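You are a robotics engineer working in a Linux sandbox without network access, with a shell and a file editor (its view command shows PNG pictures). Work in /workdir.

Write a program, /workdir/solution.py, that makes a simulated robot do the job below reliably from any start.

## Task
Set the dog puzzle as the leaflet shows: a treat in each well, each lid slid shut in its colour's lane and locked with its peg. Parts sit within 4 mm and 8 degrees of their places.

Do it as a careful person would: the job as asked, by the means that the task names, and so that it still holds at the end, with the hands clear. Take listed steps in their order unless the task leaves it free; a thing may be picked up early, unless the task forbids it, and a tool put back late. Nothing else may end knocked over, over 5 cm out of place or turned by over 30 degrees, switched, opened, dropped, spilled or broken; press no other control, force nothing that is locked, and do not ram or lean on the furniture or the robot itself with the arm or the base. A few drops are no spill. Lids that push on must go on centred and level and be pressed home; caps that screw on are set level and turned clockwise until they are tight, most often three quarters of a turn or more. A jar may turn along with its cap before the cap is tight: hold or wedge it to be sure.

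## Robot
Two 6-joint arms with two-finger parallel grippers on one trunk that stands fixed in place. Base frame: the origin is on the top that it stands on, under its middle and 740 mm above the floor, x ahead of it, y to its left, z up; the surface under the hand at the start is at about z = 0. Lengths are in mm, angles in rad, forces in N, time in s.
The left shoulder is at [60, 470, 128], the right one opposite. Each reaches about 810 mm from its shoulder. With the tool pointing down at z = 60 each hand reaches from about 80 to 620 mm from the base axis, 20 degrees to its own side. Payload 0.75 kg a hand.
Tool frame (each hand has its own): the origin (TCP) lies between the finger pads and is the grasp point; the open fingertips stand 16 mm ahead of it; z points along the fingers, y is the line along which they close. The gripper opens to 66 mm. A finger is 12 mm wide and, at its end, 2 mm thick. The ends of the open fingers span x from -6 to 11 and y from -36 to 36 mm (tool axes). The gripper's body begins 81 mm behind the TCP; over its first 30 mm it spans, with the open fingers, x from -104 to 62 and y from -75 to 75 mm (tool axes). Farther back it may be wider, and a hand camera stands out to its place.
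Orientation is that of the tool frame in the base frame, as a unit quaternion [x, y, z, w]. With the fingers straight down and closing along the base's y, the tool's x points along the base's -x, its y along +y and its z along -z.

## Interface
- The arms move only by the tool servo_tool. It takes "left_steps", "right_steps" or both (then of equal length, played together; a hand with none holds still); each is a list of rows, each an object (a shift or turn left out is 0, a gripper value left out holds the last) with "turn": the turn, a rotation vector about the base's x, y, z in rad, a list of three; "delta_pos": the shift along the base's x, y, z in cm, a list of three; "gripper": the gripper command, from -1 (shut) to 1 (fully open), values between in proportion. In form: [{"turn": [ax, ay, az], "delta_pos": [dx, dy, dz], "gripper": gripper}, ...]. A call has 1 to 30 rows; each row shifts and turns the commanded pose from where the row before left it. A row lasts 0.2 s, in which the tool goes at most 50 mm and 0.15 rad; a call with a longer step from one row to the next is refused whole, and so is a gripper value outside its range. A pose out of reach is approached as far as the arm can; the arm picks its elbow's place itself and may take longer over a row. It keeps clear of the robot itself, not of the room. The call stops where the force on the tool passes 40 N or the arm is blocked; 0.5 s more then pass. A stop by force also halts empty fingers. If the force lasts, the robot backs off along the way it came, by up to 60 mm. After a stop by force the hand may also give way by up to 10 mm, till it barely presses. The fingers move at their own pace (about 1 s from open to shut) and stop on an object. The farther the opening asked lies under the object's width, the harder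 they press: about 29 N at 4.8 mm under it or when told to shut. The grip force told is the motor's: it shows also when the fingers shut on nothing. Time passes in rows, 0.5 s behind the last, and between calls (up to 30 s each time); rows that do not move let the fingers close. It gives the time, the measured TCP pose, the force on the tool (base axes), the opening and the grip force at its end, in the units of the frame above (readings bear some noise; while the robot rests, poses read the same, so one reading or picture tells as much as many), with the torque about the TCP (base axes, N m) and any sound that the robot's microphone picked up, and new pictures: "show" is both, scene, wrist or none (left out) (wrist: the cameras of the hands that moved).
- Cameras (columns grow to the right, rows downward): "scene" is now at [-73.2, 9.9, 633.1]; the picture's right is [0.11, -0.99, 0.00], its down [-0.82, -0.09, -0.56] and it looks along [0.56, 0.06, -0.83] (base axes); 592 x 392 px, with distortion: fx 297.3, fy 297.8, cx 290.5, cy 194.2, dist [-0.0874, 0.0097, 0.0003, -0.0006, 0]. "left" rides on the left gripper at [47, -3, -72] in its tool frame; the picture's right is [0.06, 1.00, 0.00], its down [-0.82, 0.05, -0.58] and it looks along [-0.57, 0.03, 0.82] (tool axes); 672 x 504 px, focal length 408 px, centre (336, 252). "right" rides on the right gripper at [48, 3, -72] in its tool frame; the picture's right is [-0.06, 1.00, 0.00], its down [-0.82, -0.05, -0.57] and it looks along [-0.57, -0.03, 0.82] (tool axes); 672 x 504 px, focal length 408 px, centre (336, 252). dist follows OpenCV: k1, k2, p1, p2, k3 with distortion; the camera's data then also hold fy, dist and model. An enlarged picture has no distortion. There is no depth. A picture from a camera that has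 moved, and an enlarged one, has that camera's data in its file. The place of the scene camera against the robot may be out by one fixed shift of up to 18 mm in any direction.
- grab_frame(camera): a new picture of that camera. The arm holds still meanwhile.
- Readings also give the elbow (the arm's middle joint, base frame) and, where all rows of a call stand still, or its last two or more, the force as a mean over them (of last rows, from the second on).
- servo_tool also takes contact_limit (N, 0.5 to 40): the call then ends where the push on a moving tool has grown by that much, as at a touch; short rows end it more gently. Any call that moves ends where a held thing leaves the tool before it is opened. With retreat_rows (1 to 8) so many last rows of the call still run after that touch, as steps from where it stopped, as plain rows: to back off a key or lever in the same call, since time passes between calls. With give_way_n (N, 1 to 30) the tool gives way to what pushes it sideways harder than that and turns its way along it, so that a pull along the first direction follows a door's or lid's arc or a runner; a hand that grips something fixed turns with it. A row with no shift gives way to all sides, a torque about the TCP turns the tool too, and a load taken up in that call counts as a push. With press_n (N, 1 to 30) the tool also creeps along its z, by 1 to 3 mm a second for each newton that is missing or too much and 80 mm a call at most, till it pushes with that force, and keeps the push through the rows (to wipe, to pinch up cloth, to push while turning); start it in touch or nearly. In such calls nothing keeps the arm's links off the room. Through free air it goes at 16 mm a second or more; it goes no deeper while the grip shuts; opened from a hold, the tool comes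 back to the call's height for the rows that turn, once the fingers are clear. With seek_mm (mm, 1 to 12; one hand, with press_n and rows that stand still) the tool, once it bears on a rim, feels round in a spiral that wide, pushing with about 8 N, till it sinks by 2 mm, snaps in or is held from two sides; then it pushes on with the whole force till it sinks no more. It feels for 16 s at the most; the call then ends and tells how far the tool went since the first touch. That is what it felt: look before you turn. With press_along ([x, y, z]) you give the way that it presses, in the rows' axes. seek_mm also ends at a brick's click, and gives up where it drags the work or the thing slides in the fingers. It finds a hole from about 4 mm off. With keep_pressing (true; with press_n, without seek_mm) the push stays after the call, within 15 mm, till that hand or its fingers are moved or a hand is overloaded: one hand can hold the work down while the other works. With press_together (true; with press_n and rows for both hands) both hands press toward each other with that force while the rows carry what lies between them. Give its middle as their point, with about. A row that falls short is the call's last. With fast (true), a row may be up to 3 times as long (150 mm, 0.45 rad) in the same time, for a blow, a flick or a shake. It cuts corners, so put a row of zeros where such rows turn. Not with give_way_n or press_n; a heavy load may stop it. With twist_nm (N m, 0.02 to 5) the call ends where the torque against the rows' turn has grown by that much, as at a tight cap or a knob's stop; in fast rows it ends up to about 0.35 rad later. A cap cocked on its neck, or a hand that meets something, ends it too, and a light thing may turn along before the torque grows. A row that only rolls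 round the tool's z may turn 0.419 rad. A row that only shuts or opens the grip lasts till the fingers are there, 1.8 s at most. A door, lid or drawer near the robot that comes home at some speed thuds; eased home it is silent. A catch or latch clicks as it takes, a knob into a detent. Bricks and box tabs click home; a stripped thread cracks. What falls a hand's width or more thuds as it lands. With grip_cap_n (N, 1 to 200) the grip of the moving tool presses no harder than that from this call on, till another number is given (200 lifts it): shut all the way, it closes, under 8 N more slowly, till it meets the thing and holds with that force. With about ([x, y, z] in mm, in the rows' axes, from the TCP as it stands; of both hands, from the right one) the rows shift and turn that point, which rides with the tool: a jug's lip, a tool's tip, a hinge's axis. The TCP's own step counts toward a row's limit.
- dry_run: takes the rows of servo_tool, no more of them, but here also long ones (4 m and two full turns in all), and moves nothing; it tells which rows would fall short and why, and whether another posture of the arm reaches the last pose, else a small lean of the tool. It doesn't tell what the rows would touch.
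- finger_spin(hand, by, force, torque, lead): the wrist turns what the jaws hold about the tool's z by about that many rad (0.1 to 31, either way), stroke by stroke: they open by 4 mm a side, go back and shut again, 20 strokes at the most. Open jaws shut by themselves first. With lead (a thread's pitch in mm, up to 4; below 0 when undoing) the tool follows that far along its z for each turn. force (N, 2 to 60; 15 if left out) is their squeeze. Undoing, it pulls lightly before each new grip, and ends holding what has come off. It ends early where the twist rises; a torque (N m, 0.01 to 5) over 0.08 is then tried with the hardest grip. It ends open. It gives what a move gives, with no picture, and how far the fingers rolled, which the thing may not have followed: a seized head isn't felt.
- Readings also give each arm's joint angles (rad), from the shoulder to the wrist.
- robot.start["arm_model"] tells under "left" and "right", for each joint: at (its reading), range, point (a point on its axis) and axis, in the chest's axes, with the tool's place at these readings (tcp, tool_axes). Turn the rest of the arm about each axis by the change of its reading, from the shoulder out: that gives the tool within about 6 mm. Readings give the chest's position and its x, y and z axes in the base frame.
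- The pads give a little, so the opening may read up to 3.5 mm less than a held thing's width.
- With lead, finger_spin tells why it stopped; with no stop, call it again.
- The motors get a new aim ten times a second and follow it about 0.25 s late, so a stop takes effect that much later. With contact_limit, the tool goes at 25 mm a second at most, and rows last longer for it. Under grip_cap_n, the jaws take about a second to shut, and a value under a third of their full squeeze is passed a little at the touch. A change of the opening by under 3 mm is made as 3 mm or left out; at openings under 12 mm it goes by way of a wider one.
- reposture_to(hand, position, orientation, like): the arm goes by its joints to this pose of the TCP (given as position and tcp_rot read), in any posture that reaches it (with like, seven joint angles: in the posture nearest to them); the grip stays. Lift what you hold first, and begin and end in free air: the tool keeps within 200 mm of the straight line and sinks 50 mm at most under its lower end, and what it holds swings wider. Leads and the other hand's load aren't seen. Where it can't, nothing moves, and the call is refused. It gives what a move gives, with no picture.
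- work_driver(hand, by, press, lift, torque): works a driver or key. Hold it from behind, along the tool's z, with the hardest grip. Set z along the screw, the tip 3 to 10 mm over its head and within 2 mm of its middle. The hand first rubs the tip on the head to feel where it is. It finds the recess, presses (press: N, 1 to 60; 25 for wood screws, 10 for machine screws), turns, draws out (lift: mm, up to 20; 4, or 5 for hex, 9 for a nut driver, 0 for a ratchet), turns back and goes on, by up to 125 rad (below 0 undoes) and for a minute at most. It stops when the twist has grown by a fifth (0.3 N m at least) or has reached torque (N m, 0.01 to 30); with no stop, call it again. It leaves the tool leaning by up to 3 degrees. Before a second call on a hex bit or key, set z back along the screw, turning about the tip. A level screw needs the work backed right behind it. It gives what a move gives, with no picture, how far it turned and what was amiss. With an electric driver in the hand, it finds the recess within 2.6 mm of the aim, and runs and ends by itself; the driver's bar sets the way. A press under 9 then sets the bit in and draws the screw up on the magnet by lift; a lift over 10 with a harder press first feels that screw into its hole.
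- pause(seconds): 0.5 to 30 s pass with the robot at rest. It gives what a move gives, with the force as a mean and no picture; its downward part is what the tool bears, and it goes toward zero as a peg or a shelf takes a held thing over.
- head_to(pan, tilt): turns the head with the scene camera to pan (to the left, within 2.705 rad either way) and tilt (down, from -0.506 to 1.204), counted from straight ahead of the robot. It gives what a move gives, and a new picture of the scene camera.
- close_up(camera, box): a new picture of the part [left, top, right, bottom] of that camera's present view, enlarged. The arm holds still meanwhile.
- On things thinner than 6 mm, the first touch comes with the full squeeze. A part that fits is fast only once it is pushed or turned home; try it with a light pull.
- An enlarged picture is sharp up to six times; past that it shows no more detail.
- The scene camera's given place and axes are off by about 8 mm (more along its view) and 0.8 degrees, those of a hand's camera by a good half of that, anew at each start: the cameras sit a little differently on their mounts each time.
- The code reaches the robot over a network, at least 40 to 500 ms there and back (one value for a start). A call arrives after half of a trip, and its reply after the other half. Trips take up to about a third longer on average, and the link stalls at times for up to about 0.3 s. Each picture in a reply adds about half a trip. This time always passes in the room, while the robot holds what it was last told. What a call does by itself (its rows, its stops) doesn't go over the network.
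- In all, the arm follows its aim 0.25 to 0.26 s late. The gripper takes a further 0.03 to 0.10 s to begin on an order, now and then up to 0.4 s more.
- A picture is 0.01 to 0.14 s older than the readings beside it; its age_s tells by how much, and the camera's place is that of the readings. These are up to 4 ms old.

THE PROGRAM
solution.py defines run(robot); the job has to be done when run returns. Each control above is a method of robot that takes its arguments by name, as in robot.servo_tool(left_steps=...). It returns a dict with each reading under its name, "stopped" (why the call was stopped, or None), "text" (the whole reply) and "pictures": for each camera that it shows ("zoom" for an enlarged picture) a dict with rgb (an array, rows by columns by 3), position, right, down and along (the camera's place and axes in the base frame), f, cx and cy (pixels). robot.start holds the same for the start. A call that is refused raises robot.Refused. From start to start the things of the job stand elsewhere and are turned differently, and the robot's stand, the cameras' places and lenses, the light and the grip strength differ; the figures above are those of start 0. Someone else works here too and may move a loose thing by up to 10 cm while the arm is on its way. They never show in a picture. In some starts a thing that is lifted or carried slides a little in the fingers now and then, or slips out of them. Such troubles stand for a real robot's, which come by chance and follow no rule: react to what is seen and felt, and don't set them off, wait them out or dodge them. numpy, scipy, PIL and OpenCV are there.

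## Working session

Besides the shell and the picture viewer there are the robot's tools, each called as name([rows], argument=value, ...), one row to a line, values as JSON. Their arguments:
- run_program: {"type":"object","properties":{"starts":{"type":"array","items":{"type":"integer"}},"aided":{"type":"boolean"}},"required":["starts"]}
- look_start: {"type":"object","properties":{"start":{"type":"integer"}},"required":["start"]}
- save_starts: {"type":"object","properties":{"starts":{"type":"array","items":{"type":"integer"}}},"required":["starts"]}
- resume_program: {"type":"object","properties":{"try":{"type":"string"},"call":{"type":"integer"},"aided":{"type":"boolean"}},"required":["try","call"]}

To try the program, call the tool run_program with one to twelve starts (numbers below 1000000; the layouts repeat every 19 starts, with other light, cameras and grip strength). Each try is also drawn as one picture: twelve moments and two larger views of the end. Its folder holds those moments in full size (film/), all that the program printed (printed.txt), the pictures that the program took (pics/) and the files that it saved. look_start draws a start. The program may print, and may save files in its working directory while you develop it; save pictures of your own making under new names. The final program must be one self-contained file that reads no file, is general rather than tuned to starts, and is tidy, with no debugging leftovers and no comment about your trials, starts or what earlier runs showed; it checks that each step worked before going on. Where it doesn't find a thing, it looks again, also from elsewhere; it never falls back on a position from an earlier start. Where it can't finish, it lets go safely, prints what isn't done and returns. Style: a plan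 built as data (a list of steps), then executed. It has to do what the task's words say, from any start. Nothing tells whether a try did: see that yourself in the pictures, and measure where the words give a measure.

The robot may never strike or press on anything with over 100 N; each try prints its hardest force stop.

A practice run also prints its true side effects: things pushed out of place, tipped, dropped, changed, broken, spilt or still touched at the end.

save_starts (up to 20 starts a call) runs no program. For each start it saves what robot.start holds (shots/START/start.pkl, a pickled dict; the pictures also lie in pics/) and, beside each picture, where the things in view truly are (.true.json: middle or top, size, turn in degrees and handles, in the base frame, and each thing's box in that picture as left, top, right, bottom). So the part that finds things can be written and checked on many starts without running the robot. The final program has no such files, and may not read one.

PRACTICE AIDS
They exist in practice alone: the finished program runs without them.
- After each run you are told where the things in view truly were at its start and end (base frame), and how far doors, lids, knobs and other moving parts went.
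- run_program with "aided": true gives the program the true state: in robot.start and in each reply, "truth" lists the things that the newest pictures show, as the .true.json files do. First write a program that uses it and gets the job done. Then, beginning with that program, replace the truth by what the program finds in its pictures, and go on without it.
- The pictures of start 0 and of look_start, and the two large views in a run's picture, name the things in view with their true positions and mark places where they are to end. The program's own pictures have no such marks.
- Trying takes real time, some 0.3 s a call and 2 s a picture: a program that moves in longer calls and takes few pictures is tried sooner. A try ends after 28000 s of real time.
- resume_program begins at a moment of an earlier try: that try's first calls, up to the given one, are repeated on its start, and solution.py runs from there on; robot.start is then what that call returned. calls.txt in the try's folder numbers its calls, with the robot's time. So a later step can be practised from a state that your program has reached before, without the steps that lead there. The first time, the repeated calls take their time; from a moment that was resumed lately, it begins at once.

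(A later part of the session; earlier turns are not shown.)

```bash
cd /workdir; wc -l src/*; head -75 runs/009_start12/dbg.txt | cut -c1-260
```

```text
   14 src/00_head.py
  145 src/10_geometry.py
  145 src/20_models.py
  258 src/30_vision.py
  102 src/35_finding.py
  232 src/40_arm.py
  155 src/50_planner.py
  259 src/60_world.py
  331 src/70_job.py
 1641 total
   3   10 fingers 0.92
   4   10 fingers 0.99
   6   12 fit_board 688 748
   6   12 fit_board 232 746
   8   20 fit_board 591 614
   8   20 cal 1 chi 2.5 (0.7 -0.2 0.2 0.5 1.7 -2.5) (169.9 17.6 0.0) h91.1 t0.0 err(-2.1 4.6 0.0)0.1
  10   25 fit_board 533 554
  10   25 cal 2 chi 5.1 (0.4 -0.1 0.1 0.6 1.3 -3.2) (170.2 14.9 0.0) h91.5 t0.0 err(-1.8 1.9 0.0)0.5
  12   31 fit_board 544 551
  12   31 cal 3 chi 8.0 (0.4 -0.2 0.1 0.8 1.5 -3.2) (170.8 15.8 0.0) h91.5 t0.0 err(-1.2 2.8 0.0)0.5
  15   42 fit_board 445 492
  15   42 cal 4 chi 8.5 (0.4 -0.1 0.1 0.8 1.5 -3.2) (170.9 15.7 0.0) h91.5 t0.0 err(-1.1 2.7 0.0)0.5
  18   56 fit_board 229 319
  18   56 cal 5 chi 10.4 (1.2 0.2 -0.4 -0.7 -2.2 -1.9) (172.3 15.7 0.0) h91.6 t0.0 err(0.3 2.7 0.0)0.6
  20   60 fit_board 476 540
  20   60 cal 6 chi 10.5 (1.1 0.2 -0.4 -0.7 -2.2 -2.2) (173.2 15.9 0.0) h91.7 t0.0 err(1.2 2.9 0.0)0.7
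  22   68 fit_board 592 635
  22   68 cal 7 chi 11.2 (1.1 0.2 -0.4 -0.7 -2.2 -2.1) (173.1 15.8 0.0) h91.7 t0.0 err(1.1 2.8 0.0)0.7
  25   79 fit_board 432 572
  25   79 cal 8 chi 14.9 (1.2 0.2 -0.5 -0.9 -2.1 -2.1) (173.4 15.6 0.0) h91.7 t0.0 err(1.4 2.6 0.0)0.7
  28   87 fit_board 694 748
  28   87 fit_board 199 748
  29   89   leaflet (672 42)
  29   89   found dog treat (362.8 -239.9 0.0) h0.0 t0.0 err(8.8 3.1 -4.0)-2.0
  29   89   found dog treat (309.7 -212.5 0.0) h0.0 t0.0 err(8.7 2.5 -4.0)-2.0
  29   89   found dog treat (335.3 -294.2 0.0) h0.0 t0.0 err(9.3 1.8 -4.0)-2.0
  29   89   found dog treat (281.7 -266.8 0.0) h0.0 t0.0 err(8.7 1.2 -4.0)-2.0
  29   89   found red lid (370.3 40.0 0.0) h90.0 t0.0 err(2.3 5.0 0.0)4.0
  29   89   found blue lid (126.9 302.5 0.0) h90.0 t0.0 err(-3.1 1.5 0.0)-5.0
  29   89   found yellow lid (424.0 356.3 0.0) h165.0 t0.0 err(-4.0 6.3 0.0)9.0
  29   89   found green lid (330.3 207.1 0.0) h90.0 t0.0 err(-1.7 4.1 0.0)-2.0
  29   89   found red peg (419.7 -109.6 0.0) h0.0 t0.0 err(4.7 6.4 0.0)-2.0
  29   89   found blue peg (437.5 186.9 0.0) h45.0 t0.0 err(0.5 6.9 0.0)-2.0
  29   89   found yellow peg (488.4 -244.3 0.0) h15.0 t0.0 err(7.4 6.7 0.0)-19.0
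  29   89   found green peg (305.1 329.6 0.0) h45.0 t0.0 err(-3.9 3.6 0.0)-20.0
  29   89 STEP put a treat into the red lane's well
  29   89   plan right cost 3.2 lean -0 span 371
  31   96   loose 88/106 91/107 (306.1 -209.8 5.3) h-1.7 t0.0 err(5.1 5.2 1.3)-3.7
  31   96   plan right cost 2.2 lean -0 span 371
  35  102     glide (-0.6 1.6 -63.1) (4.2 1.1 -33.3) (1.1 -0.9 -11.2) (-0.5 0.4 -3.9) z35 F(-0 2 3)
  36  102   loose 113/145 113/145 (306.2 -209.9 5.0) h-3.0 t0.0 err(5.2 5.1 1.0)-5.0
  37  103     glide (-0.5 0.3 -8.2) (-0.3 0.7 -0.0) z31 F(0 -0 4)
  39  106     glide (-0.3 0.7 -14.0) (0.3 -0.4 -4.2) (0.4 -0.1 -0.4) z17 F(0 1 3)
  40  108     grip 0.0 -> 24.7 4.4
  42  110   load 86/105 pad (0.3 -0.3 12.4) lean 1.5 side 0.2 (308.3 -208.9 82.3) h-0.7 t2.0 err(6.3 4.1 0.3)-1.7
  42  110   insert
  44  117   load 78/106 pad (0.3 -0.4 12.5) lean 1.9 side 0.1 (129.2 -103.5 83.1) h135.7 t0.9 err(4.2 2.5 0.1)-2.3
  44  117   board 324/369 146/307 152/240 (173.5 15.6 0.9) h91.8 t0.1 err(1.5 2.6 0.9)0.8
  44  117     glide (-0.2 5.0 -7.4) z76 F(-1 -7 -1)
  46  120     glide (-0.2 5.0 -35.4) (0.8 1.3 -10.5) (0.9 0.6 -2.9) z48 F(0 2 3)
  47  120   load 47/110 50/104 pad (0.1 -0.1 11.3) lean -7.9 side 0.1 (127.8 -100.6 51.9) h140.2 t10.0 err(2.8 0.4 1.9)0.2
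  47  120   board 191/236 120/242 95/144 (173.0 15.0 0.9) h91.7 t0.0 err(1.0 2.0 0.9)0.7
  49  125     glide (0.5 1.8 -16.8) (-0.8 -0.1 -9.5) (-0.1 0.4 -0.5) z35 F(1 1 3)
  52  129     glide (-0.1 0.4 -11.5) (0.6 -0.9 -7.5) (0.7 -0.4 -3.4) (0.9 0.6 -0.3) z24 F(-0 2 4)
  52  129     glide (0.0 0.0 -1.3) z34 F(-0 2 4)
  53  130     grip 32.7 -> 30.8 0.0
  56  133   board 474/559 249/439 264/527 (173.3 15.7 -0.4) h91.8 t0.0 err(1.3 2.7 -0.4)0.8
  56  133   seat 47/123 (-112.9 49.2 13.1) h44.5 t0.2 true(-110.2 48.9 10.0)
  56  133 STEP put a treat into the red lane's well
  56  133 SETBACK plan_pick no hand can take the dog treat where it lies
  56  133   recover
  60  143 fit_board 703 748
  60  143 fit_board 170 748
  60  143   scene board (173.4 15.6 0.0) h91.7 t0.0 err(1.4 2.6 0.0)0.7
  61  146   leaflet (670 27)
  61  146   found dog treat (129.3 -93.6 47.1) h165.0 t90.0 err(4.3 4.4 37.1)-5.0
  61  146   found dog treat (333.3 -291.9 4.0) h0.0 t0.0 err(7.3 4.1 0.0)-2.0
  61  146   found dog treat (359.7 -238.7 4.0) h0.0 t0.0 err(5.7 4.3 0.0)-2.0
  61  146   found dog treat (280.0 -264.9 4.0) h0.0 t0.0 err(7.0 3.1 0.0)-2.0
  61  146   found red lid (369.1 40.9 0.0) h90.0 t0.0 err(1.1 5.9 0.0)4.0
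  61  146   found blue lid (126.9 302.5 0.0) h90.0 t0.0 err(-3.1 1.5 0.0)-5.0
  61  146   found yellow lid (425.5 357.2 0.0) h165.0 t0.0 err(-2.5 7.2 0.0)9.0
  61  146   found green lid (331.5 208.4 0.0) h90.0 t0.0 err(-0.5 5.4 0.0)-2.0
  61  146   found red peg (419.2 -110.3 0.0) h0.0 t0.0 err(4.2 5.7 0.0)-2.0
  61  146   found blue peg (436.8 186.4 0.0) h45.0 t0.0 err(-0.2 6.4 0.0)-2.0
```

```bash
cd /workdir; ls; ls src dev runs; wc -l src/*; cat src/00_head.py src/10_geometry.py src/20_models.py
```

```text
dev
pics
runs
shots
solution.py
src
start0
dev:
ba.py
build.sh
cal.pkl
cal1.py
cal2.py
cal3.py
colstat.py
exp_cal.py
exp_fric.py
fing0.py
fing1.py
harness.py
hook.py
k0.py
k1.py
lib.py
logs.py
m.png
mont.py
ov.py
ov.txt
ov0.png
ov1.png
ov2.png
ov3.png
ovl.py
parts1.py
rect.py
t.py
t_plan.py
t_scene.py

runs:
002_start0
003_start0
004_start0
005_start3
005_start6
006_start3
006_start6
007_start3
007_start6
008_start6
009_start12

src:
00_head.py
10_geometry.py
20_models.py
30_vision.py
35_finding.py
40_arm.py
50_planner.py
60_world.py
70_job.py
   14 src/00_head.py
  145 src/10_geometry.py
  145 src/20_models.py
  258 src/30_vision.py
  102 src/35_finding.py
  232 src/40_arm.py
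  155 src/50_planner.py
  259 src/60_world.py
  331 src/70_job.py
 1641 total
"""Sets the dog puzzle: treats into the wells, lids slid shut in their lanes, pegs into their holes.

Lengths are in mm and angles in rad; a pose is a 4 x 4 matrix. The scene camera finds the things
and a planner picks hand and grasp. The motors' readings are too coarse for the fits, so every
grasp and placement is steered by fitting models of the board and the part to the hand's picture.
"""
from dataclasses import dataclass, field

import cv2
import numpy as np
from scipy.optimize import least_squares
from scipy.spatial.transform import Rotation


# ---------------------------------------------------------------- geometry

X, Y, Z = np.eye(3)
DEG = np.pi / 180


def first(pair):
    return pair[0]


def shift(x=0.0, y=0.0, z=0.0):
    """The pose of a translation; arrays give a stack of poses."""
    offset = np.stack(np.broadcast_arrays(x, y, z), -1)
    pose = np.tile(np.eye(4), offset.shape[:-1] + (1, 1))
    pose[..., :3, 3] = offset
    return pose


def turn(axis, angle):
    """The pose of a rotation about axis 0, 1 or 2; an array gives a stack of poses."""
    pose = np.tile(np.eye(4), np.shape(angle) + (1, 1))
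    i, j = (axis + 1) % 3, (axis + 2) % 3
    pose[..., i, i] = pose[..., j, j] = np.cos(angle)
    pose[..., j, i] = np.sin(angle)
    pose[..., i, j] = -np.sin(angle)
    return pose


def inverse(pose):
    return np.linalg.inv(pose)


def transform(pose, points):
    return np.asarray(points, float) @ np.swapaxes(pose[..., :3, :3], -1, -2) + (
        pose[:3, 3] if pose.ndim == 2 else pose[..., None, :3, 3])


def from_vector(vector):
    """The pose given by a rotation vector followed by a translation."""
    pose = shift(*vector[3:])
    pose[:3, :3] = Rotation.from_rotvec(vector[:3]).as_matrix()
    return pose


def to_vector(pose):
    return np.r_[Rotation.from_matrix(pose[:3, :3]).as_rotvec(), pose[:3, 3]]


def about(point, motion):
    """The motion, with its rotation taken about a point instead of the origin."""
    return shift(*point) @ motion @ shift(*-np.asarray(point))


def difference(goal, pose):
    """Rotation vector and translation, in the outer axes, that lead from pose to goal."""
    return np.r_[Rotation.from_matrix(goal[:3, :3] @ pose[:3, :3].T).as_rotvec(), goal[:3, 3] - pose[:3, 3]]


def moved(pose, step):
    """The pose after a step of the kind that difference gives."""
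    return about(pose[:3, 3], from_vector(step)) @ pose


def norm(vector):
    return np.linalg.norm(vector, axis=-1)


def unit(vector):
    return vector / np.maximum(norm(vector), 1e-9)[..., None]


def heading(pose):
    return np.arctan2(pose[1, 0] - pose[0, 1], pose[0, 0] + pose[1, 1])


def tilt(pose):
    return np.arccos(np.clip(pose[2, 2], -1, 1))


def wrap(angle):
    return (angle + np.pi) % (2 * np.pi) - np.pi


def levelled(pose, height=None):
    """The pose stood upright, and put at a height if one is given."""
    x, y, z = pose[:3, 3]
    return shift(x, y, z if height is None else height) @ turn(2, heading(pose))


def grid(*axes):
    return np.stack(np.meshgrid(*axes, indexing="ij"), -1).reshape(-1, len(axes))


def tool_down(yaw, lean=0.0):
    """Fingers down, leaning about their closing line; at yaw 0 they lean toward +x."""
    return turn(2, yaw) @ turn(1, np.pi - lean)


class Kinematics:
    """A six-joint arm with a spherical wrist, dimensioned from the robot's own arm model."""

    def __init__(self, model, chest):
        folded, points, axes = np.eye(4), [], []
        for angle, point, axis in zip(model["at"], model["point"], model["axis"]):
            points.append(transform(folded, point))
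            axes.append(folded[:3, :3] @ axis)
            folded = folded @ about(point, from_vector(np.r_[-angle * np.array(axis), 0, 0, 0]))
        used = [0, 1, 3, 4, 5, 6]
        signs = np.sign(np.sum(axes, 1))[used]
        self.limits = np.sort(np.array(model["range"])[used] * signs[:, None], 1)
        self.shoulder = points[1] + [0, 0, chest[2]]
        self.upper = (points[3] - points[1]) * [1, 0, 1]
        self.fore = points[5][2] - points[3][2]
        self.hand = transform(folded, model["tcp"])[2] - points[5][2]

    def frames(self, joints):
        """The frame behind each joint, then the tool's."""
        q = np.moveaxis(np.asarray(joints), -1, 0)
        links = [shift(*self.shoulder) @ turn(2, q[0]), turn(1, q[1]), shift(*self.upper) @ turn(1, q[2]),
                 shift(z=self.fore) @ turn(2, q[3]), turn(1, q[4]), turn(2, q[5]), shift(z=self.hand)]
        for i in range(1, len(links)):
            links[i] = links[i - 1] @ links[i]
        return links

    def tool(self, joints):
        return self.frames(joints)[-1]

    def joints(self, tool):
        """Elbow-up joint angles of a tool pose; out of reach, the arm is stretched toward it."""
        x, y, z = np.moveaxis(tool[..., :3, 3] - self.hand * tool[..., :3, 2] - self.shoulder, -1, 0)
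        radius, upper = np.hypot(x, y), norm(self.upper)
        crank = np.arctan2(self.upper[0], self.upper[2])
        bend = np.arccos(np.clip((radius**2 + z**2 - upper**2 - self.fore**2) / (2 * upper * self.fore), -1, 1))
        waist, elbow = np.arctan2(y, x), bend + crank
        lift = np.arctan2(radius, z) - np.arctan2(self.fore * np.sin(bend), upper + self.fore * np.cos(bend)) - crank
        wrist = turn(1, -lift - elbow) @ turn(2, -waist) @ tool
        return np.stack([waist, lift, elbow, np.arctan2(wrist[..., 1, 2], wrist[..., 0, 2]),
                         np.arccos(np.clip(wrist[..., 2, 2], -1, 1)),
                         np.arctan2(wrist[..., 2, 1], -wrist[..., 2, 0])], -1)

    def span(self, tool):
        """The distance from shoulder to wrist."""
        return norm(tool[..., :3, 3] - self.hand * tool[..., :3, 2] - self.shoulder)


# ---------------------------------------------------------------- the things

OTHER, RED, BLUE, YELLOW, GREEN, BROWN, WOOD, DARK = range(8)
COLOUR_NAMES = {RED: "red", BLUE: "blue", YELLOW: "yellow", GREEN: "green"}

# The board's frame lies under its middle: x runs across the lanes, y from the dots to the wells.
LANE_X = {RED: -112.5, BLUE: -37.5, YELLOW: 37.5, GREEN: 112.5}
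BOARD_HALF = np.array([156.0, 92.0])
DECK_Z, RAIL_Z, LIP_Z = 30.2, 37.7, 42.0
LANE_HALF, GAP_HALF = 26.3, 20.1
DOT_Y, RAIL_Y, HOLE_Y, LIP_Y, WELL_Y, WALL_Y = -78.0, -74.0, -0.95, 21.9, 48.1, 80.0
DOT_RADIUS, WELL_RADIUS = 7.85, 18.95
WELL_FLOOR_Z, HOLE_FLOOR_Z, DISH_Z = 8.0, 6.0, 4.0
LID_SHUT_Y, LID_LAID_Y = 50.0, -20.0


def ellipse(a, b, count=32):
    angles = np.arange(count) * 2 * np.pi / count
    return np.c_[a * np.cos(angles), b * np.sin(angles)]


def peg_section(colour, grow=0.0):
    """The outline of a peg as it stands in the board, grown by a margin."""
    if colour == RED:
        return ellipse(12.0 + grow, 12.0 + grow)
    if colour == GREEN:
        return ellipse(15.4 + grow, 8.5 + grow)
    sides, across, first = (4, 11.0, np.pi / 4) if colour == BLUE else (6, 11.5, np.pi / 6)
    angles = first + np.arange(sides) * 2 * np.pi / sides
    return np.c_[np.cos(angles), np.sin(angles)] * (across + grow) / np.cos(np.pi / sides)


def plate_section(grow=0.0):
    x, y, cut = 25.0 + grow, 30.0 + grow, 3.9
    quarter = np.array([[x, y - cut], [x - cut, y]])
    return np.vstack([quarter * signs for signs in grid([1, -1], [1, -1])])


def prism(section, low, high, bevels):
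    """The corners of an upright convex piece with bevelled lower and upper rims."""
    levels = [(low, -bevels[0]), (low + bevels[0], 0.0), (high - bevels[1], 0.0), (high, -bevels[1])]
    return np.vstack([np.pad(section(grow), ((0, 0), (0, 1)), constant_values=z) for z, grow in levels])


def disc(radius):
    return lambda grow: ellipse(radius + grow, radius + grow)


@dataclass(eq=False)
class Shape:
    """A part as a union of convex pieces; its frame lies in the middle of its underside."""
    kind: str
    colour: int
    pieces: list
    height: float
    symmetry: int           # equal positions per full turn
    tumbles: list           # the turns that lay it on another side

    @property
    def corners(self):
        return np.vstack(self.pieces)

    @property
    def middle(self):
        return np.array([0, 0, self.height / 2])

    def __str__(self):
        return f"{COLOUR_NAMES.get(self.colour, 'dog')} {self.kind}"

    def rests(self, tumbled):
        """Poses in which it can rest on a level top, with its middle over the origin."""
        turns = [turn(2, yaw) for yaw in np.arange(0, 360 / self.symmetry, 15) * DEG]
        if tumbled:
            turns += [turn(2, yaw) @ side for side in self.tumbles
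                      for yaw in np.arange(0, 360 if self.kind == "lid" else 180, 15) * DEG]
        poses = [pose @ shift(*-self.middle) for pose in turns]
        return [shift(z=-transform(pose, self.corners)[:, 2].min()) @ pose for pose in poses]


YAWS = 24                   # headings tried per full turn; a round part has that many equal positions
PLATE_HEIGHT, KNOB_RADIUS = 6.6, 10.8
ON_SIDE = [turn(1, 90 * DEG)]
TREAT = Shape("treat", BROWN, [prism(disc(12.9), 0, 16, (2.0, 2.0))], 16.0, YAWS, ON_SIDE)
LIDS = {colour: Shape("lid", colour, [prism(plate_section, 0, PLATE_HEIGHT, (0.8, 0.9)),
                                      prism(disc(KNOB_RADIUS), PLATE_HEIGHT, 31, (0.0, 2.0))], 31.0, 2,
                      [turn(1, 121 * DEG), turn(0, 129 * DEG), turn(1, 180 * DEG)])
        for colour in LANE_X}
PEGS = {colour: Shape("peg", colour, [prism(lambda grow, c=colour: peg_section(c, grow), 0, 52, (1.8, 2.2))],
                      52.0, symmetry, [turn(0, 90 * DEG)] if colour == GREEN else ON_SIDE)
        for colour, symmetry in {RED: YAWS, BLUE: 4, YELLOW: 6, GREEN: 2}.items()}

# The leaflet's frame lies under its middle: x runs along it, y to its back.
LEAFLET = np.array([[x, y, z] for x in (-210, 210) for y, z in ((-92, 0), (55, 265), (96, 0))], float)

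HOLE, RIM, RAIL, DOT = range(4)


class BoardModel:
    """Points along the board's edges, and the boxes that can hide them."""

    def __init__(self):
        self.samples, boxes = [], [[[-BOARD_HALF[0], WALL_Y, DECK_Z], [*BOARD_HALF, LIP_Z]]]
        for colour, x in LANE_X.items():
            self.ring(peg_section(colour, 0.47) + [x, HOLE_Y], DECK_Z, HOLE, 3.0)
            self.ring(ellipse(WELL_RADIUS, WELL_RADIUS) + [x, WELL_Y], DECK_Z, HOLE, 4.0)
            self.ring(ellipse(DOT_RADIUS, DOT_RADIUS, 16) + [x, DOT_Y], DECK_Z, DOT + colour - RED, 3.0)
            self.line([x - GAP_HALF, WALL_Y, LIP_Z], [x + GAP_HALF, WALL_Y, LIP_Z], RAIL)
        lanes, (right, back) = np.array(list(LANE_X.values())), BOARD_HALF
        for half, low, high, front, rear in ((LANE_HALF, DECK_Z, RAIL_Z, RAIL_Y, LIP_Y),
                                             (GAP_HALF, RAIL_Z, LIP_Z, LIP_Y, WALL_Y)):
            for a, b in zip(np.r_[-right, lanes + half], np.r_[lanes - half, right]):
                self.line([a, rear, high], [a, front, high], RIM if a == -right else RAIL)
                self.line([a, front, high], [b, front, high], RAIL)
                self.line([b, front, high], [b, rear, high], RIM if b == right else RAIL)
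                boxes.append([[a, front, low], [b, WALL_Y, high]])
        self.line([right, back, LIP_Z], [-right, back, LIP_Z], RIM)
        self.line([6 - right, -back - 0.2, DECK_Z], [right - 6, -back - 0.2, DECK_Z], RIM)
        self.points, self.tangents, self.kinds = (np.concatenate(column) for column in zip(*self.samples))
        self.boxes = np.array(boxes)

    def line(self, start, end, kind, spacing=6.0):
        run = np.subtract(end, start)
        count = max(1, round(norm(run) / spacing))
        self.samples.append((start + (np.arange(count)[:, None] + 0.5) / count * run,
                             np.tile(unit(run), (count, 1)), np.full(count, kind)))

    def ring(self, outline, z, kind, spacing):
        for start, end in zip(outline, np.roll(outline, -1, 0)):
            self.line(np.r_[start, z], np.r_[end, z], kind, spacing)

    def outline(self, view, pose):
        """The edge points that a camera sees when the board lies at pose in its frame."""
        rays = inverse(pose)[:3, 3] - self.points
        rays[np.abs(rays) < 1e-6] = 1e-6
        enter = (self.boxes[None, :, 0] + 0.05 - self.points[:, None]) / rays[:, None]
        leave = (self.boxes[None, :, 1] - 0.05 - self.points[:, None]) / rays[:, None]
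        hidden = np.maximum(enter, leave).min(2) > np.maximum(np.minimum(enter, leave).max(2), 0)
        seen = ~hidden.any(1)
        return self.points[seen], self.tangents[seen], self.kinds[seen]


BOARD = BoardModel()
BOARD_CORNERS = grid(*zip([*-BOARD_HALF, 0], [*BOARD_HALF, LIP_Z]))
```

```bash
cd /workdir; cat src/30_vision.py src/35_finding.py
```

```text
# ---------------------------------------------------------------- pictures

# Colour classes after grey balance: hue range in degrees and least saturation.
HUES = {RED: (-20, 11, 0.33), BROWN: (11, 26, 0.33), WOOD: (26, 50, 0.25), YELLOW: (39.5, 68, 0.48),
        GREEN: (75, 145, 0.25), BLUE: (200, 240, 0.27)}


def grey_of(picture):
    """A camera's colour cast, taken from the grey table that fills most of its picture."""
    height, width = picture["rgb"].shape[:2]
    pixels = picture["rgb"][height // 8:-height // 8:2, width // 5:-width // 5:2].reshape(-1, 3).astype(float)
    tint = pixels / np.maximum(pixels.mean(1, keepdims=True), 1)
    lit, grey = (pixels.max(1) > 60) & (pixels.max(1) < 200), np.ones(3)
    for tolerance in (0.17, 0.08):
        near = lit & (np.abs(tint - grey).max(1) < tolerance)
        if near.sum() > 300:
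            grey = np.median(tint[near], 0)
    return grey


class View:
    """An undistorted, colour-balanced picture with its pixels sorted into colour classes."""

    def __init__(self, picture, grey):
        rgb = np.asarray(picture["rgb"], np.float32)
        self.focal, self.centre = picture["f"], np.array([picture["cx"], picture["cy"]]) - 0.5
        if np.any(picture.get("dist", 0)):
            lens = np.array([[self.focal, 0, self.centre[0]], [0, picture["fy"], self.centre[1]], [0, 0, 1]])
            ideal = lens.copy()
            ideal[1, 1] = self.focal
            rgb = cv2.undistort(rgb, lens, np.asarray(picture["dist"], float), None, ideal)
        self.size = np.array(rgb.shape[1::-1])
        self.read = shift(*picture["position"])
        self.read[:3, :3] = Rotation.from_matrix(np.c_[picture["right"], picture["down"], picture["along"]]).as_matrix()
        self.image = cv2.GaussianBlur(rgb / grey.astype(np.float32), (0, 0), 0.7)
        hue, saturation, value = np.moveaxis(cv2.cvtColor(self.image, cv2.COLOR_RGB2HSV), -1, 0)
        hue = (hue + 60) % 360 - 60
        self.labels = np.where(value < 62, DARK, OTHER).astype(np.uint8)
        for colour, (low, high, least) in HUES.items():
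            self.labels[(hue > low) & (hue <= high) & (saturation > least) & (saturation * value > 16)] = colour
        self.hidden = np.zeros(self.labels.shape, np.uint8)
        self.contrast = None

    def project(self, points):
        return points[..., :2] / np.maximum(points[..., 2:], 5.0) * self.focal + self.centre

    def ray(self, pixels):
        flat = (np.asarray(pixels, float) - self.centre) / self.focal
        return np.concatenate([flat, np.ones(flat.shape[:-1] + (1,))], -1)

    def on_level(self, camera, pixels, height):
        """Where the pixels' rays meet a level plane, for a camera at this pose."""
        rays = self.ray(pixels) @ camera[:3, :3].T
        return camera[:3, 3] + rays * ((height - camera[2, 3]) / np.minimum(rays[..., 2], -0.05))[..., None]

    def lookup(self, layer, pixels):
        index = np.clip(np.rint(pixels).astype(int), 0, self.size - 1)
        return layer[index[..., 1], index[..., 0]]

    def shows(self, pixels, margin=4):
        return ((pixels > margin) & (pixels < self.size - margin - 1)).all(-1) & (self.lookup(self.hidden, pixels) == 0)

    def polygons(self, pieces, pose):
        """The silhouette of each convex piece that lies in front of the camera."""
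        placed = [transform(pose, piece) for piece in pieces]
        return [cv2.convexHull(self.project(piece).astype(np.float32))[:, 0]
                for piece in placed if piece[:, 2].max() > 20]

    def mask(self, pieces, pose, grow=0):
        mask = np.zeros(self.labels.shape, np.uint8)
        for polygon in self.polygons(pieces, pose):
            cv2.fillConvexPoly(mask, np.rint(polygon * 8).astype(np.int32), 1, shift=3)
        return cv2.dilate(mask, np.ones((2 * grow + 1,) * 2, np.uint8)) if grow else mask

    def hide(self, pieces, pose, grow=3):
        self.hidden |= self.mask(pieces, pose, grow)

    def edges(self, pose, points, tangents):
        """Pixels, pixel tangents and outward normals of model edge points."""
        pixels = self.project(transform(pose, points))
        along = unit(self.project(transform(pose, points + 0.1 * tangents)) - pixels)
        return pixels, along, along[:, ::-1] * [-1, 1]

    def find_edges(self, pixels, along, normals, radius, rate):
        """Looks along each normal for the best step in colour; gives its offset and whether there is one.

        rate(steps, inner, outer) weighs each candidate by its step and the classes on its two sides.
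        """
        offsets = np.arange(-radius - 3, radius + 3.1, 0.5)
        track = pixels[:, None] + offsets[:, None] * normals[:, None]
        profile = sum(cv2.remap(self.image, (track + side * along[:, None]).astype(np.float32), None,
                                cv2.INTER_LINEAR, borderMode=cv2.BORDER_REPLICATE) for side in (-1.2, 0, 1.2)) / 3
        labels = self.lookup(self.labels, track)
        steps = profile[:, 6:-4] - profile[:, 4:-6]
        strength = norm(steps)
        peak = np.zeros(strength.shape, bool)
        peak[:, 1:-1] = (strength[:, 1:-1] >= strength[:, :-2]) & (strength[:, 1:-1] > strength[:, 2:])
        offsets = offsets[5:-5]
        contrast = strength / (profile[:, 5:-5].mean(2) + 25)
        score = np.sqrt(contrast) * (contrast > 0.04) * peak * rate(steps, labels[:, :-10], labels[:, 10:])
        score *= self.shows(track[:, 5:-5], 2) * np.exp(-0.5 * (offsets / radius) ** 2)
        rows, best = np.arange(len(pixels)), score.argmax(1).clip(1, len(offsets) - 2)
        before, at, after = (strength[rows, best + k] for k in (-1, 0, 1))
        fraction = np.clip(0.5 * (before - after) / np.minimum(before - 2 * at + after, -1e-6), -1, 1)
        return offsets[best] + 0.5 * fraction, score[rows, best] > 0


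@dataclass
class Fit:
    """A model's pose in the camera's frame."""
    pose: np.ndarray
    information: np.ndarray     # of a small motion in the model's frame, from the picture alone
    matched: int
    expected: int

    @property
    def share(self):
        return self.matched / max(self.expected, 1)


def adjoint(pose):
    """Turns a small motion given in pose's frame into the same motion given in the outer frame."""
    matrix = np.kron(np.eye(2), pose[:3, :3])
    matrix[3:, :3] = np.cross(pose[:3, 3], pose[:3, :3].T).T
    return matrix


@dataclass
class Prior:
    """An expected pose, with the covariance of a small motion in the model's frame."""
    pose: np.ndarray
    covariance: np.ndarray


def spread(turns, shifts, frame=np.eye(4)):
    """The covariance of independent turns about and shifts along the axes of a frame."""
    carry = adjoint(frame)
    return carry @ np.diag(np.r_[np.ones(3) * turns, np.ones(3) * shifts] ** 2) @ carry.T


def fit_edges(view, outline, rater, pose, prior, radii):
    """Moves a model until its edges lie on the picture's, looking ever nearer to them."""
    pull = np.linalg.inv(prior.covariance)
    for radius in radii:
        points, tangents, kinds = outline(view, pose)
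        pixels, along, normals = view.edges(pose, points, tangents)
        shown = view.shows(pixels) & (transform(pose, points)[:, 2] > 20)
        if shown.sum() < 8:
            return Fit(pose, np.zeros((6, 6)), 0, 0)
        offsets, found = view.find_edges(pixels[shown], along[shown], normals[shown], radius, rater(kinds[shown]))
        points, pixels, normals = (column[shown][found] for column in (points, pixels, normals))
        goals = (pixels * normals).sum(1) + offsets[found]
        for scale in np.array([0.6, 0.35, 0.25]) * radius:
            placed = transform(pose, points)
            errors = goals - (view.project(placed) * normals).sum(1)
            slope = np.c_[normals, -(normals * placed[:, :2]).sum(1) / placed[:, 2]] * view.focal / placed[:, 2:]
            slope = slope @ pose[:3, :3]
            jacobian = np.c_[np.cross(points, slope), slope]
            weights = 1 / (1 + (errors / scale) ** 2) ** 2 / max(1.3, 0.3 * radius) ** 2
            information = jacobian.T @ (jacobian * weights[:, None])
            gradient = jacobian.T @ (weights * errors) + pull @ to_vector(inverse(pose) @ prior.pose)
            pose = pose @ from_vector(np.linalg.solve(information + pull, gradient))
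    return Fit(pose, information, int((np.abs(errors) < 1.0).sum()), int(shown.sum()))


def board_rater(kinds):
    kinds = kinds[:, None]

    def rate(steps, inner, outer):
        wood_in, wood_out = np.isin(inner, (WOOD, BROWN)), np.isin(outer, (WOOD, BROWN))
        hole = wood_out & (wood_in | (inner == DARK)) & (steps.sum(2) > 0)
        dot = wood_out & (inner == kinds - DOT + RED)
        return np.select([kinds == HOLE, kinds >= DOT, kinds == RIM], [hole, dot, wood_in], wood_in & wood_out)
    return rate


def board_contrast(view):
    """Half-size maps of how well each pixel suits each kind of board edge, in 12 directions."""
    if view.contrast is None:
        wood = cv2.morphologyEx(np.isin(view.labels, (WOOD, BROWN)).astype(np.float32), cv2.MORPH_CLOSE, np.ones((3, 3)))
        inside = cv2.erode(np.maximum(wood, view.labels == DARK) * (view.hidden == 0), np.ones((5, 5)))
        inside *= cv2.dilate(wood, np.ones((9, 9)))
        angles = np.arange(12)[:, None, None] * np.pi / 6
        slopes = []
        for layer, weight in ((np.log(view.image.mean(2) + 15), inside), (wood, view.hidden == 0)):
            smooth = cv2.GaussianBlur(layer, (0, 0), 1.0)
            du, dv = (cv2.pyrDown(cv2.GaussianBlur(cv2.Sobel(smooth, -1, *order) * weight, (0, 0), 1.5))
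                      for order in ((1, 0), (0, 1)))
            slopes.append((du * np.cos(angles) + dv * np.sin(angles)).astype(np.float32))
        light, wooden = slopes
        view.contrast = np.stack([np.clip(2 * light, -1, 1), np.clip(-wooden, -0.5, 0.5),
                                  np.clip(2 * np.abs(light), 0, 0.4), np.clip(wooden, -1, 1)])
    return view.contrast


def search_board(view, poses, reach, keep):
    """Slides each trial pose over the picture by up to reach pixels; gives the best matches."""
    half = reach // 2
    maps = np.pad(board_contrast(view), ((0, 0), (0, 0), (2 * half,) * 2, (2 * half,) * 2))
    windows = np.lib.stride_tricks.sliding_window_view(maps, (2 * half + 1,) * 2, (2, 3))
    results = []
    for pose in poses:
        points, tangents, kinds = BOARD.outline(view, pose)
        pixels, _, normals = view.edges(pose, points, tangents)
        near = ((pixels > 2 - reach) & (pixels < view.size + reach - 4)).all(1) & (transform(pose, points)[:, 2] > 20)
        if near.sum() < 20:
            continue
        u, v = np.rint(pixels[near] / 2).astype(int).T + half
        bins = np.rint(np.arctan2(normals[near, 1], normals[near, 0]) * 6 / np.pi).astype(int) % 12
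        votes = windows[np.minimum(kinds[near], DOT), bins, v, u].sum(0)
        slide = 2.0 * (np.array(np.unravel_index(votes.argmax(), votes.shape))[::-1] - half)
        middle = pixels[near].mean(0)
        swing = np.cross(unit(view.ray(middle)), unit(view.ray(middle + slide)))
        results.append((votes.max(), from_vector(np.r_[swing, 0, 0, 0]) @ pose))
    return [pose for _, pose in sorted(results, key=lambda result: -result[0])[:keep]]


def fit_board(view, prior, poses, reach, keep=3):
    """The best fit of the board that starts from one of the trial poses."""
    fits = [fit_edges(view, BOARD.outline, board_rater, pose, prior, (12, 9, 6, 4, 3, 2))
            for pose in search_board(view, poses, reach, keep)]
    return max(fits, key=lambda fit: fit.matched - 0.3 * fit.expected, default=Fit(prior.pose, np.zeros((6, 6)), 0, 0))


def part_outline(shape):
    """A function that gives points along a part's silhouette, as BoardModel.outline does."""
    def outline(view, pose):
        points, tangents, polygons = [], [], []
        for piece in shape.pieces:
            pixels = view.project(transform(pose, piece)).astype(np.float32)
            order = cv2.convexHull(pixels, clockwise=True, returnPoints=False)[:, 0]
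            loop = np.r_[order, order[0]]
            lengths = np.r_[0, np.cumsum(norm(np.diff(pixels[loop], axis=0)))]
            marks = np.arange(0.5, lengths[-1], max(2.0, lengths[-1] / 160))
            side = np.searchsorted(lengths, marks) - 1
            runs = piece[loop[side + 1]] - piece[loop[side]]
            points.append(piece[loop[side]] + runs * ((marks - lengths[side]) / np.diff(lengths)[side])[:, None])
            tangents.append(unit(runs))
            polygons.append(pixels[order])
        for i, own in enumerate(points):
            pixels = view.project(transform(pose, own))
            for polygon in polygons[:i] + polygons[i + 1:]:
                free = np.array([cv2.pointPolygonTest(polygon, tuple(pixel), True) < -2 for pixel in pixels], bool)
                points[i], tangents[i], pixels = points[i][free], tangents[i][free], pixels[free]
        points = np.vstack(points)
        return points, np.vstack(tangents), np.full(len(points), shape.colour)
    return outline


def part_rater(kinds):
    kinds = kinds[:, None]
    return lambda steps, inner, outer: (inner == kinds) & (outer != kinds)


def fit_part(view, shape, pose, prior, radii=(10, 7, 5, 3, 2, 2)):
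    return fit_edges(view, part_outline(shape), part_rater, pose, prior, radii)


# ---------------------------------------------------------------- finding things

def spot_board(view, camera):
    """The board's rough pose, up to half a turn, from the patch of wood that has its size."""
    cell, origin = 4.0, np.array([-200.0, -700.0])
    cells = grid(np.arange(260), np.arange(350))
    pixels = view.project(transform(inverse(camera), np.c_[cells * cell + origin, np.full(len(cells), DECK_Z)]))
    labels, shown = view.lookup(view.labels, pixels), view.shows(pixels)
    wood = np.where(np.isin(labels, (WOOD, BROWN)), 1, np.where(labels == OTHER, -1, 0)) * shown
    wood, best = wood.reshape(260, 350).astype(np.float32), (0.3, None)
    offsets = grid(*[np.arange(-55, 56) * cell] * 2)
    for yaw in np.arange(0, 180, 5) * DEG:
        outside = (np.abs(offsets @ turn(2, yaw)[:2, :2]) - BOARD_HALF).max(1).reshape(111, 111)
        template = (outside < 0) / (outside < 0).sum() - ((outside > 12) & (outside < 36)) / 3000
        scores = cv2.filter2D(wood, -1, template.astype(np.float32), borderType=cv2.BORDER_CONSTANT)
        if scores.max() > best[0]:
            middle = np.array(np.unravel_index(scores.argmax(), scores.shape)) * cell + origin
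            best = scores.max(), shift(*middle) @ turn(2, yaw)
    return best[1]


def spot_leaflet(view, camera):
    """The leaflet's pose, from the outline of its bright face; None if nothing looks like it."""
    light = cv2.GaussianBlur(np.log(view.image.min(2) + 30), (0, 0), 1.2)
    foot, top = LEAFLET[0], LEAFLET[1]
    outline = [(foot * [u, 1, 1], unit(top - foot)) for u in np.linspace(-0.95, 0.95, 14)]
    outline += [((foot + v * (top - foot)) * [u, 1, 1], u * X) for u in (-1, 1) for v in np.linspace(0.04, 0.6, 7)]
    points, inward = np.array(outline).transpose(1, 0, 2)

    def score(places, depth):
        poses = inverse(camera) @ shift(places[:, 0], places[:, 1]) @ turn(2, places[:, 2])
        inner, outer = (view.project(transform(poses, points + side * depth * inward)) for side in (1, -1))
        steps = np.clip(view.lookup(light, inner) - view.lookup(light, outer), -0.2, 0.3)
        return (steps * view.shows(inner) * view.shows(outer) * (view.lookup(view.labels, outer) != DARK)).mean(1)

    places = grid(np.arange(400, 860, 12), np.arange(-450, 451, 15), np.arange(-120, -59, 4) * DEG)
    best = places[score(places, 12).argmax()]
    places = best + grid(np.arange(-14, 15, 2), np.arange(-15, 16, 3), np.arange(-4, 5) * DEG)
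    scores = score(places, 6)
    best = places[scores.argmax()]
    return shift(*best[:2]) @ turn(2, best[2]) if scores.max() > 0.08 else None


def match_silhouette(view, camera, shape, box, poses):
    """Slides the silhouette of each pose over a box of the picture; gives (score, pose) for each."""
    sight = inverse(camera)
    outlines = [view.polygons(shape.pieces, sight @ pose) for pose in poses]
    size = max(np.ptp(np.vstack(polygons), axis=0).max() for polygons in outlines)
    scale, side = 40 / size, 52
    corner = box[:2] - 0.8 * side / scale
    own = view.labels == shape.colour
    evidence = np.dstack([own, view.labels == OTHER]) & (view.hidden == 0)[..., None]
    evidence = cv2.blur(evidence.astype(np.float32), (max(1, round(1 / scale)),) * 2)
    evidence = cv2.warpAffine(evidence, np.c_[np.eye(2), -corner] * scale, (box[2:] * scale + 1.6 * side).astype(int))
    matches = []
    for pose, polygons in zip(poses, outlines):
        middle = (np.vstack(polygons).min(0) + np.vstack(polygons).max(0)) / 2
        inside = np.zeros((side, side), np.uint8)
        for polygon in polygons:
            cv2.fillConvexPoly(inside, np.rint(((polygon - middle) * scale + side / 2) * 8).astype(np.int32), 1, shift=3)
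        rim = cv2.dilate(inside, np.ones((9, 9), np.uint8)) - cv2.dilate(inside, np.ones((3, 3), np.uint8))
        template = (np.dstack([inside - 1.5 * rim, -0.7 * inside]) / inside.sum()).astype(np.float32)
        _, score, _, place = cv2.minMaxLoc(cv2.matchTemplate(evidence, template, cv2.TM_CCORR))
        centre = transform(pose, shape.middle)
        pixel = view.project(transform(sight, centre)) + (np.array(place) + side / 2) / scale + corner - middle
        matches.append((score, shift(*view.on_level(camera, pixel, centre[2]) - centre) @ pose))
    return matches


def spot_parts(view, camera, shape, floor, tumbled, near=None, within=np.inf):
    """The best resting pose on each patch of the part's colour, as (score, pose), best first.

    floor(point) tells the height of what a part would rest on there.
    """
    own = ((view.labels == shape.colour) & (view.hidden == 0)).astype(np.uint8)
    _, _, stats, centroids = cv2.connectedComponentsWithStats(cv2.morphologyEx(own, cv2.MORPH_CLOSE, np.ones((3, 3))))
    rests, found = shape.rests(tumbled), []
    for (*box, area), centroid in zip(stats[1:], centroids[1:]):
        options = []
        for level in {floor(view.on_level(camera, centroid, z + shape.height / 2)) for z in (0, DECK_Z)}:
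            point = view.on_level(camera, centroid, level + shape.height / 2)
            scale = transform(inverse(camera), point)[2] / view.focal
            if (not 100 < area * scale**2 < 12000 or scale * view.focal < 50 or norm(point[:2]) > 900
                    or (near is not None and norm(point[:2] - near[:2]) > within)):
                continue
            for _ in range(2):
                matches = match_silhouette(view, camera, shape, np.array(box), shift(*point[:2], level) @ rests)
                score, pose = max(((score - 0.05 * (tilt(pose) > 0.1), pose) for score, pose in matches), key=first)
                point = transform(pose, shape.middle)
            (left, top), (right, bottom) = np.maximum(centroid + np.array([[-45], [45]]) / scale, 0).astype(int)
            crowding = np.clip(own[top:bottom, left:right].sum() / area - 1.3, 0, 1) * (shape.kind != "treat")
            options.append((score - 0.35 * crowding - 0.3 * (abs(floor(point) - level) > 15), pose))
        found += sorted(options, key=first)[-1:]
    return sorted(found, key=first, reverse=True)


def fit_best(view, shape, poses, covariance):
    """The best fit of a part that starts from one of these poses in the camera's frame."""
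    fits = [fit_part(view, shape, pose, Prior(pose, covariance)) for pose in poses]
    return max(fits, key=lambda fit: fit.matched - 0.3 * fit.expected)
```

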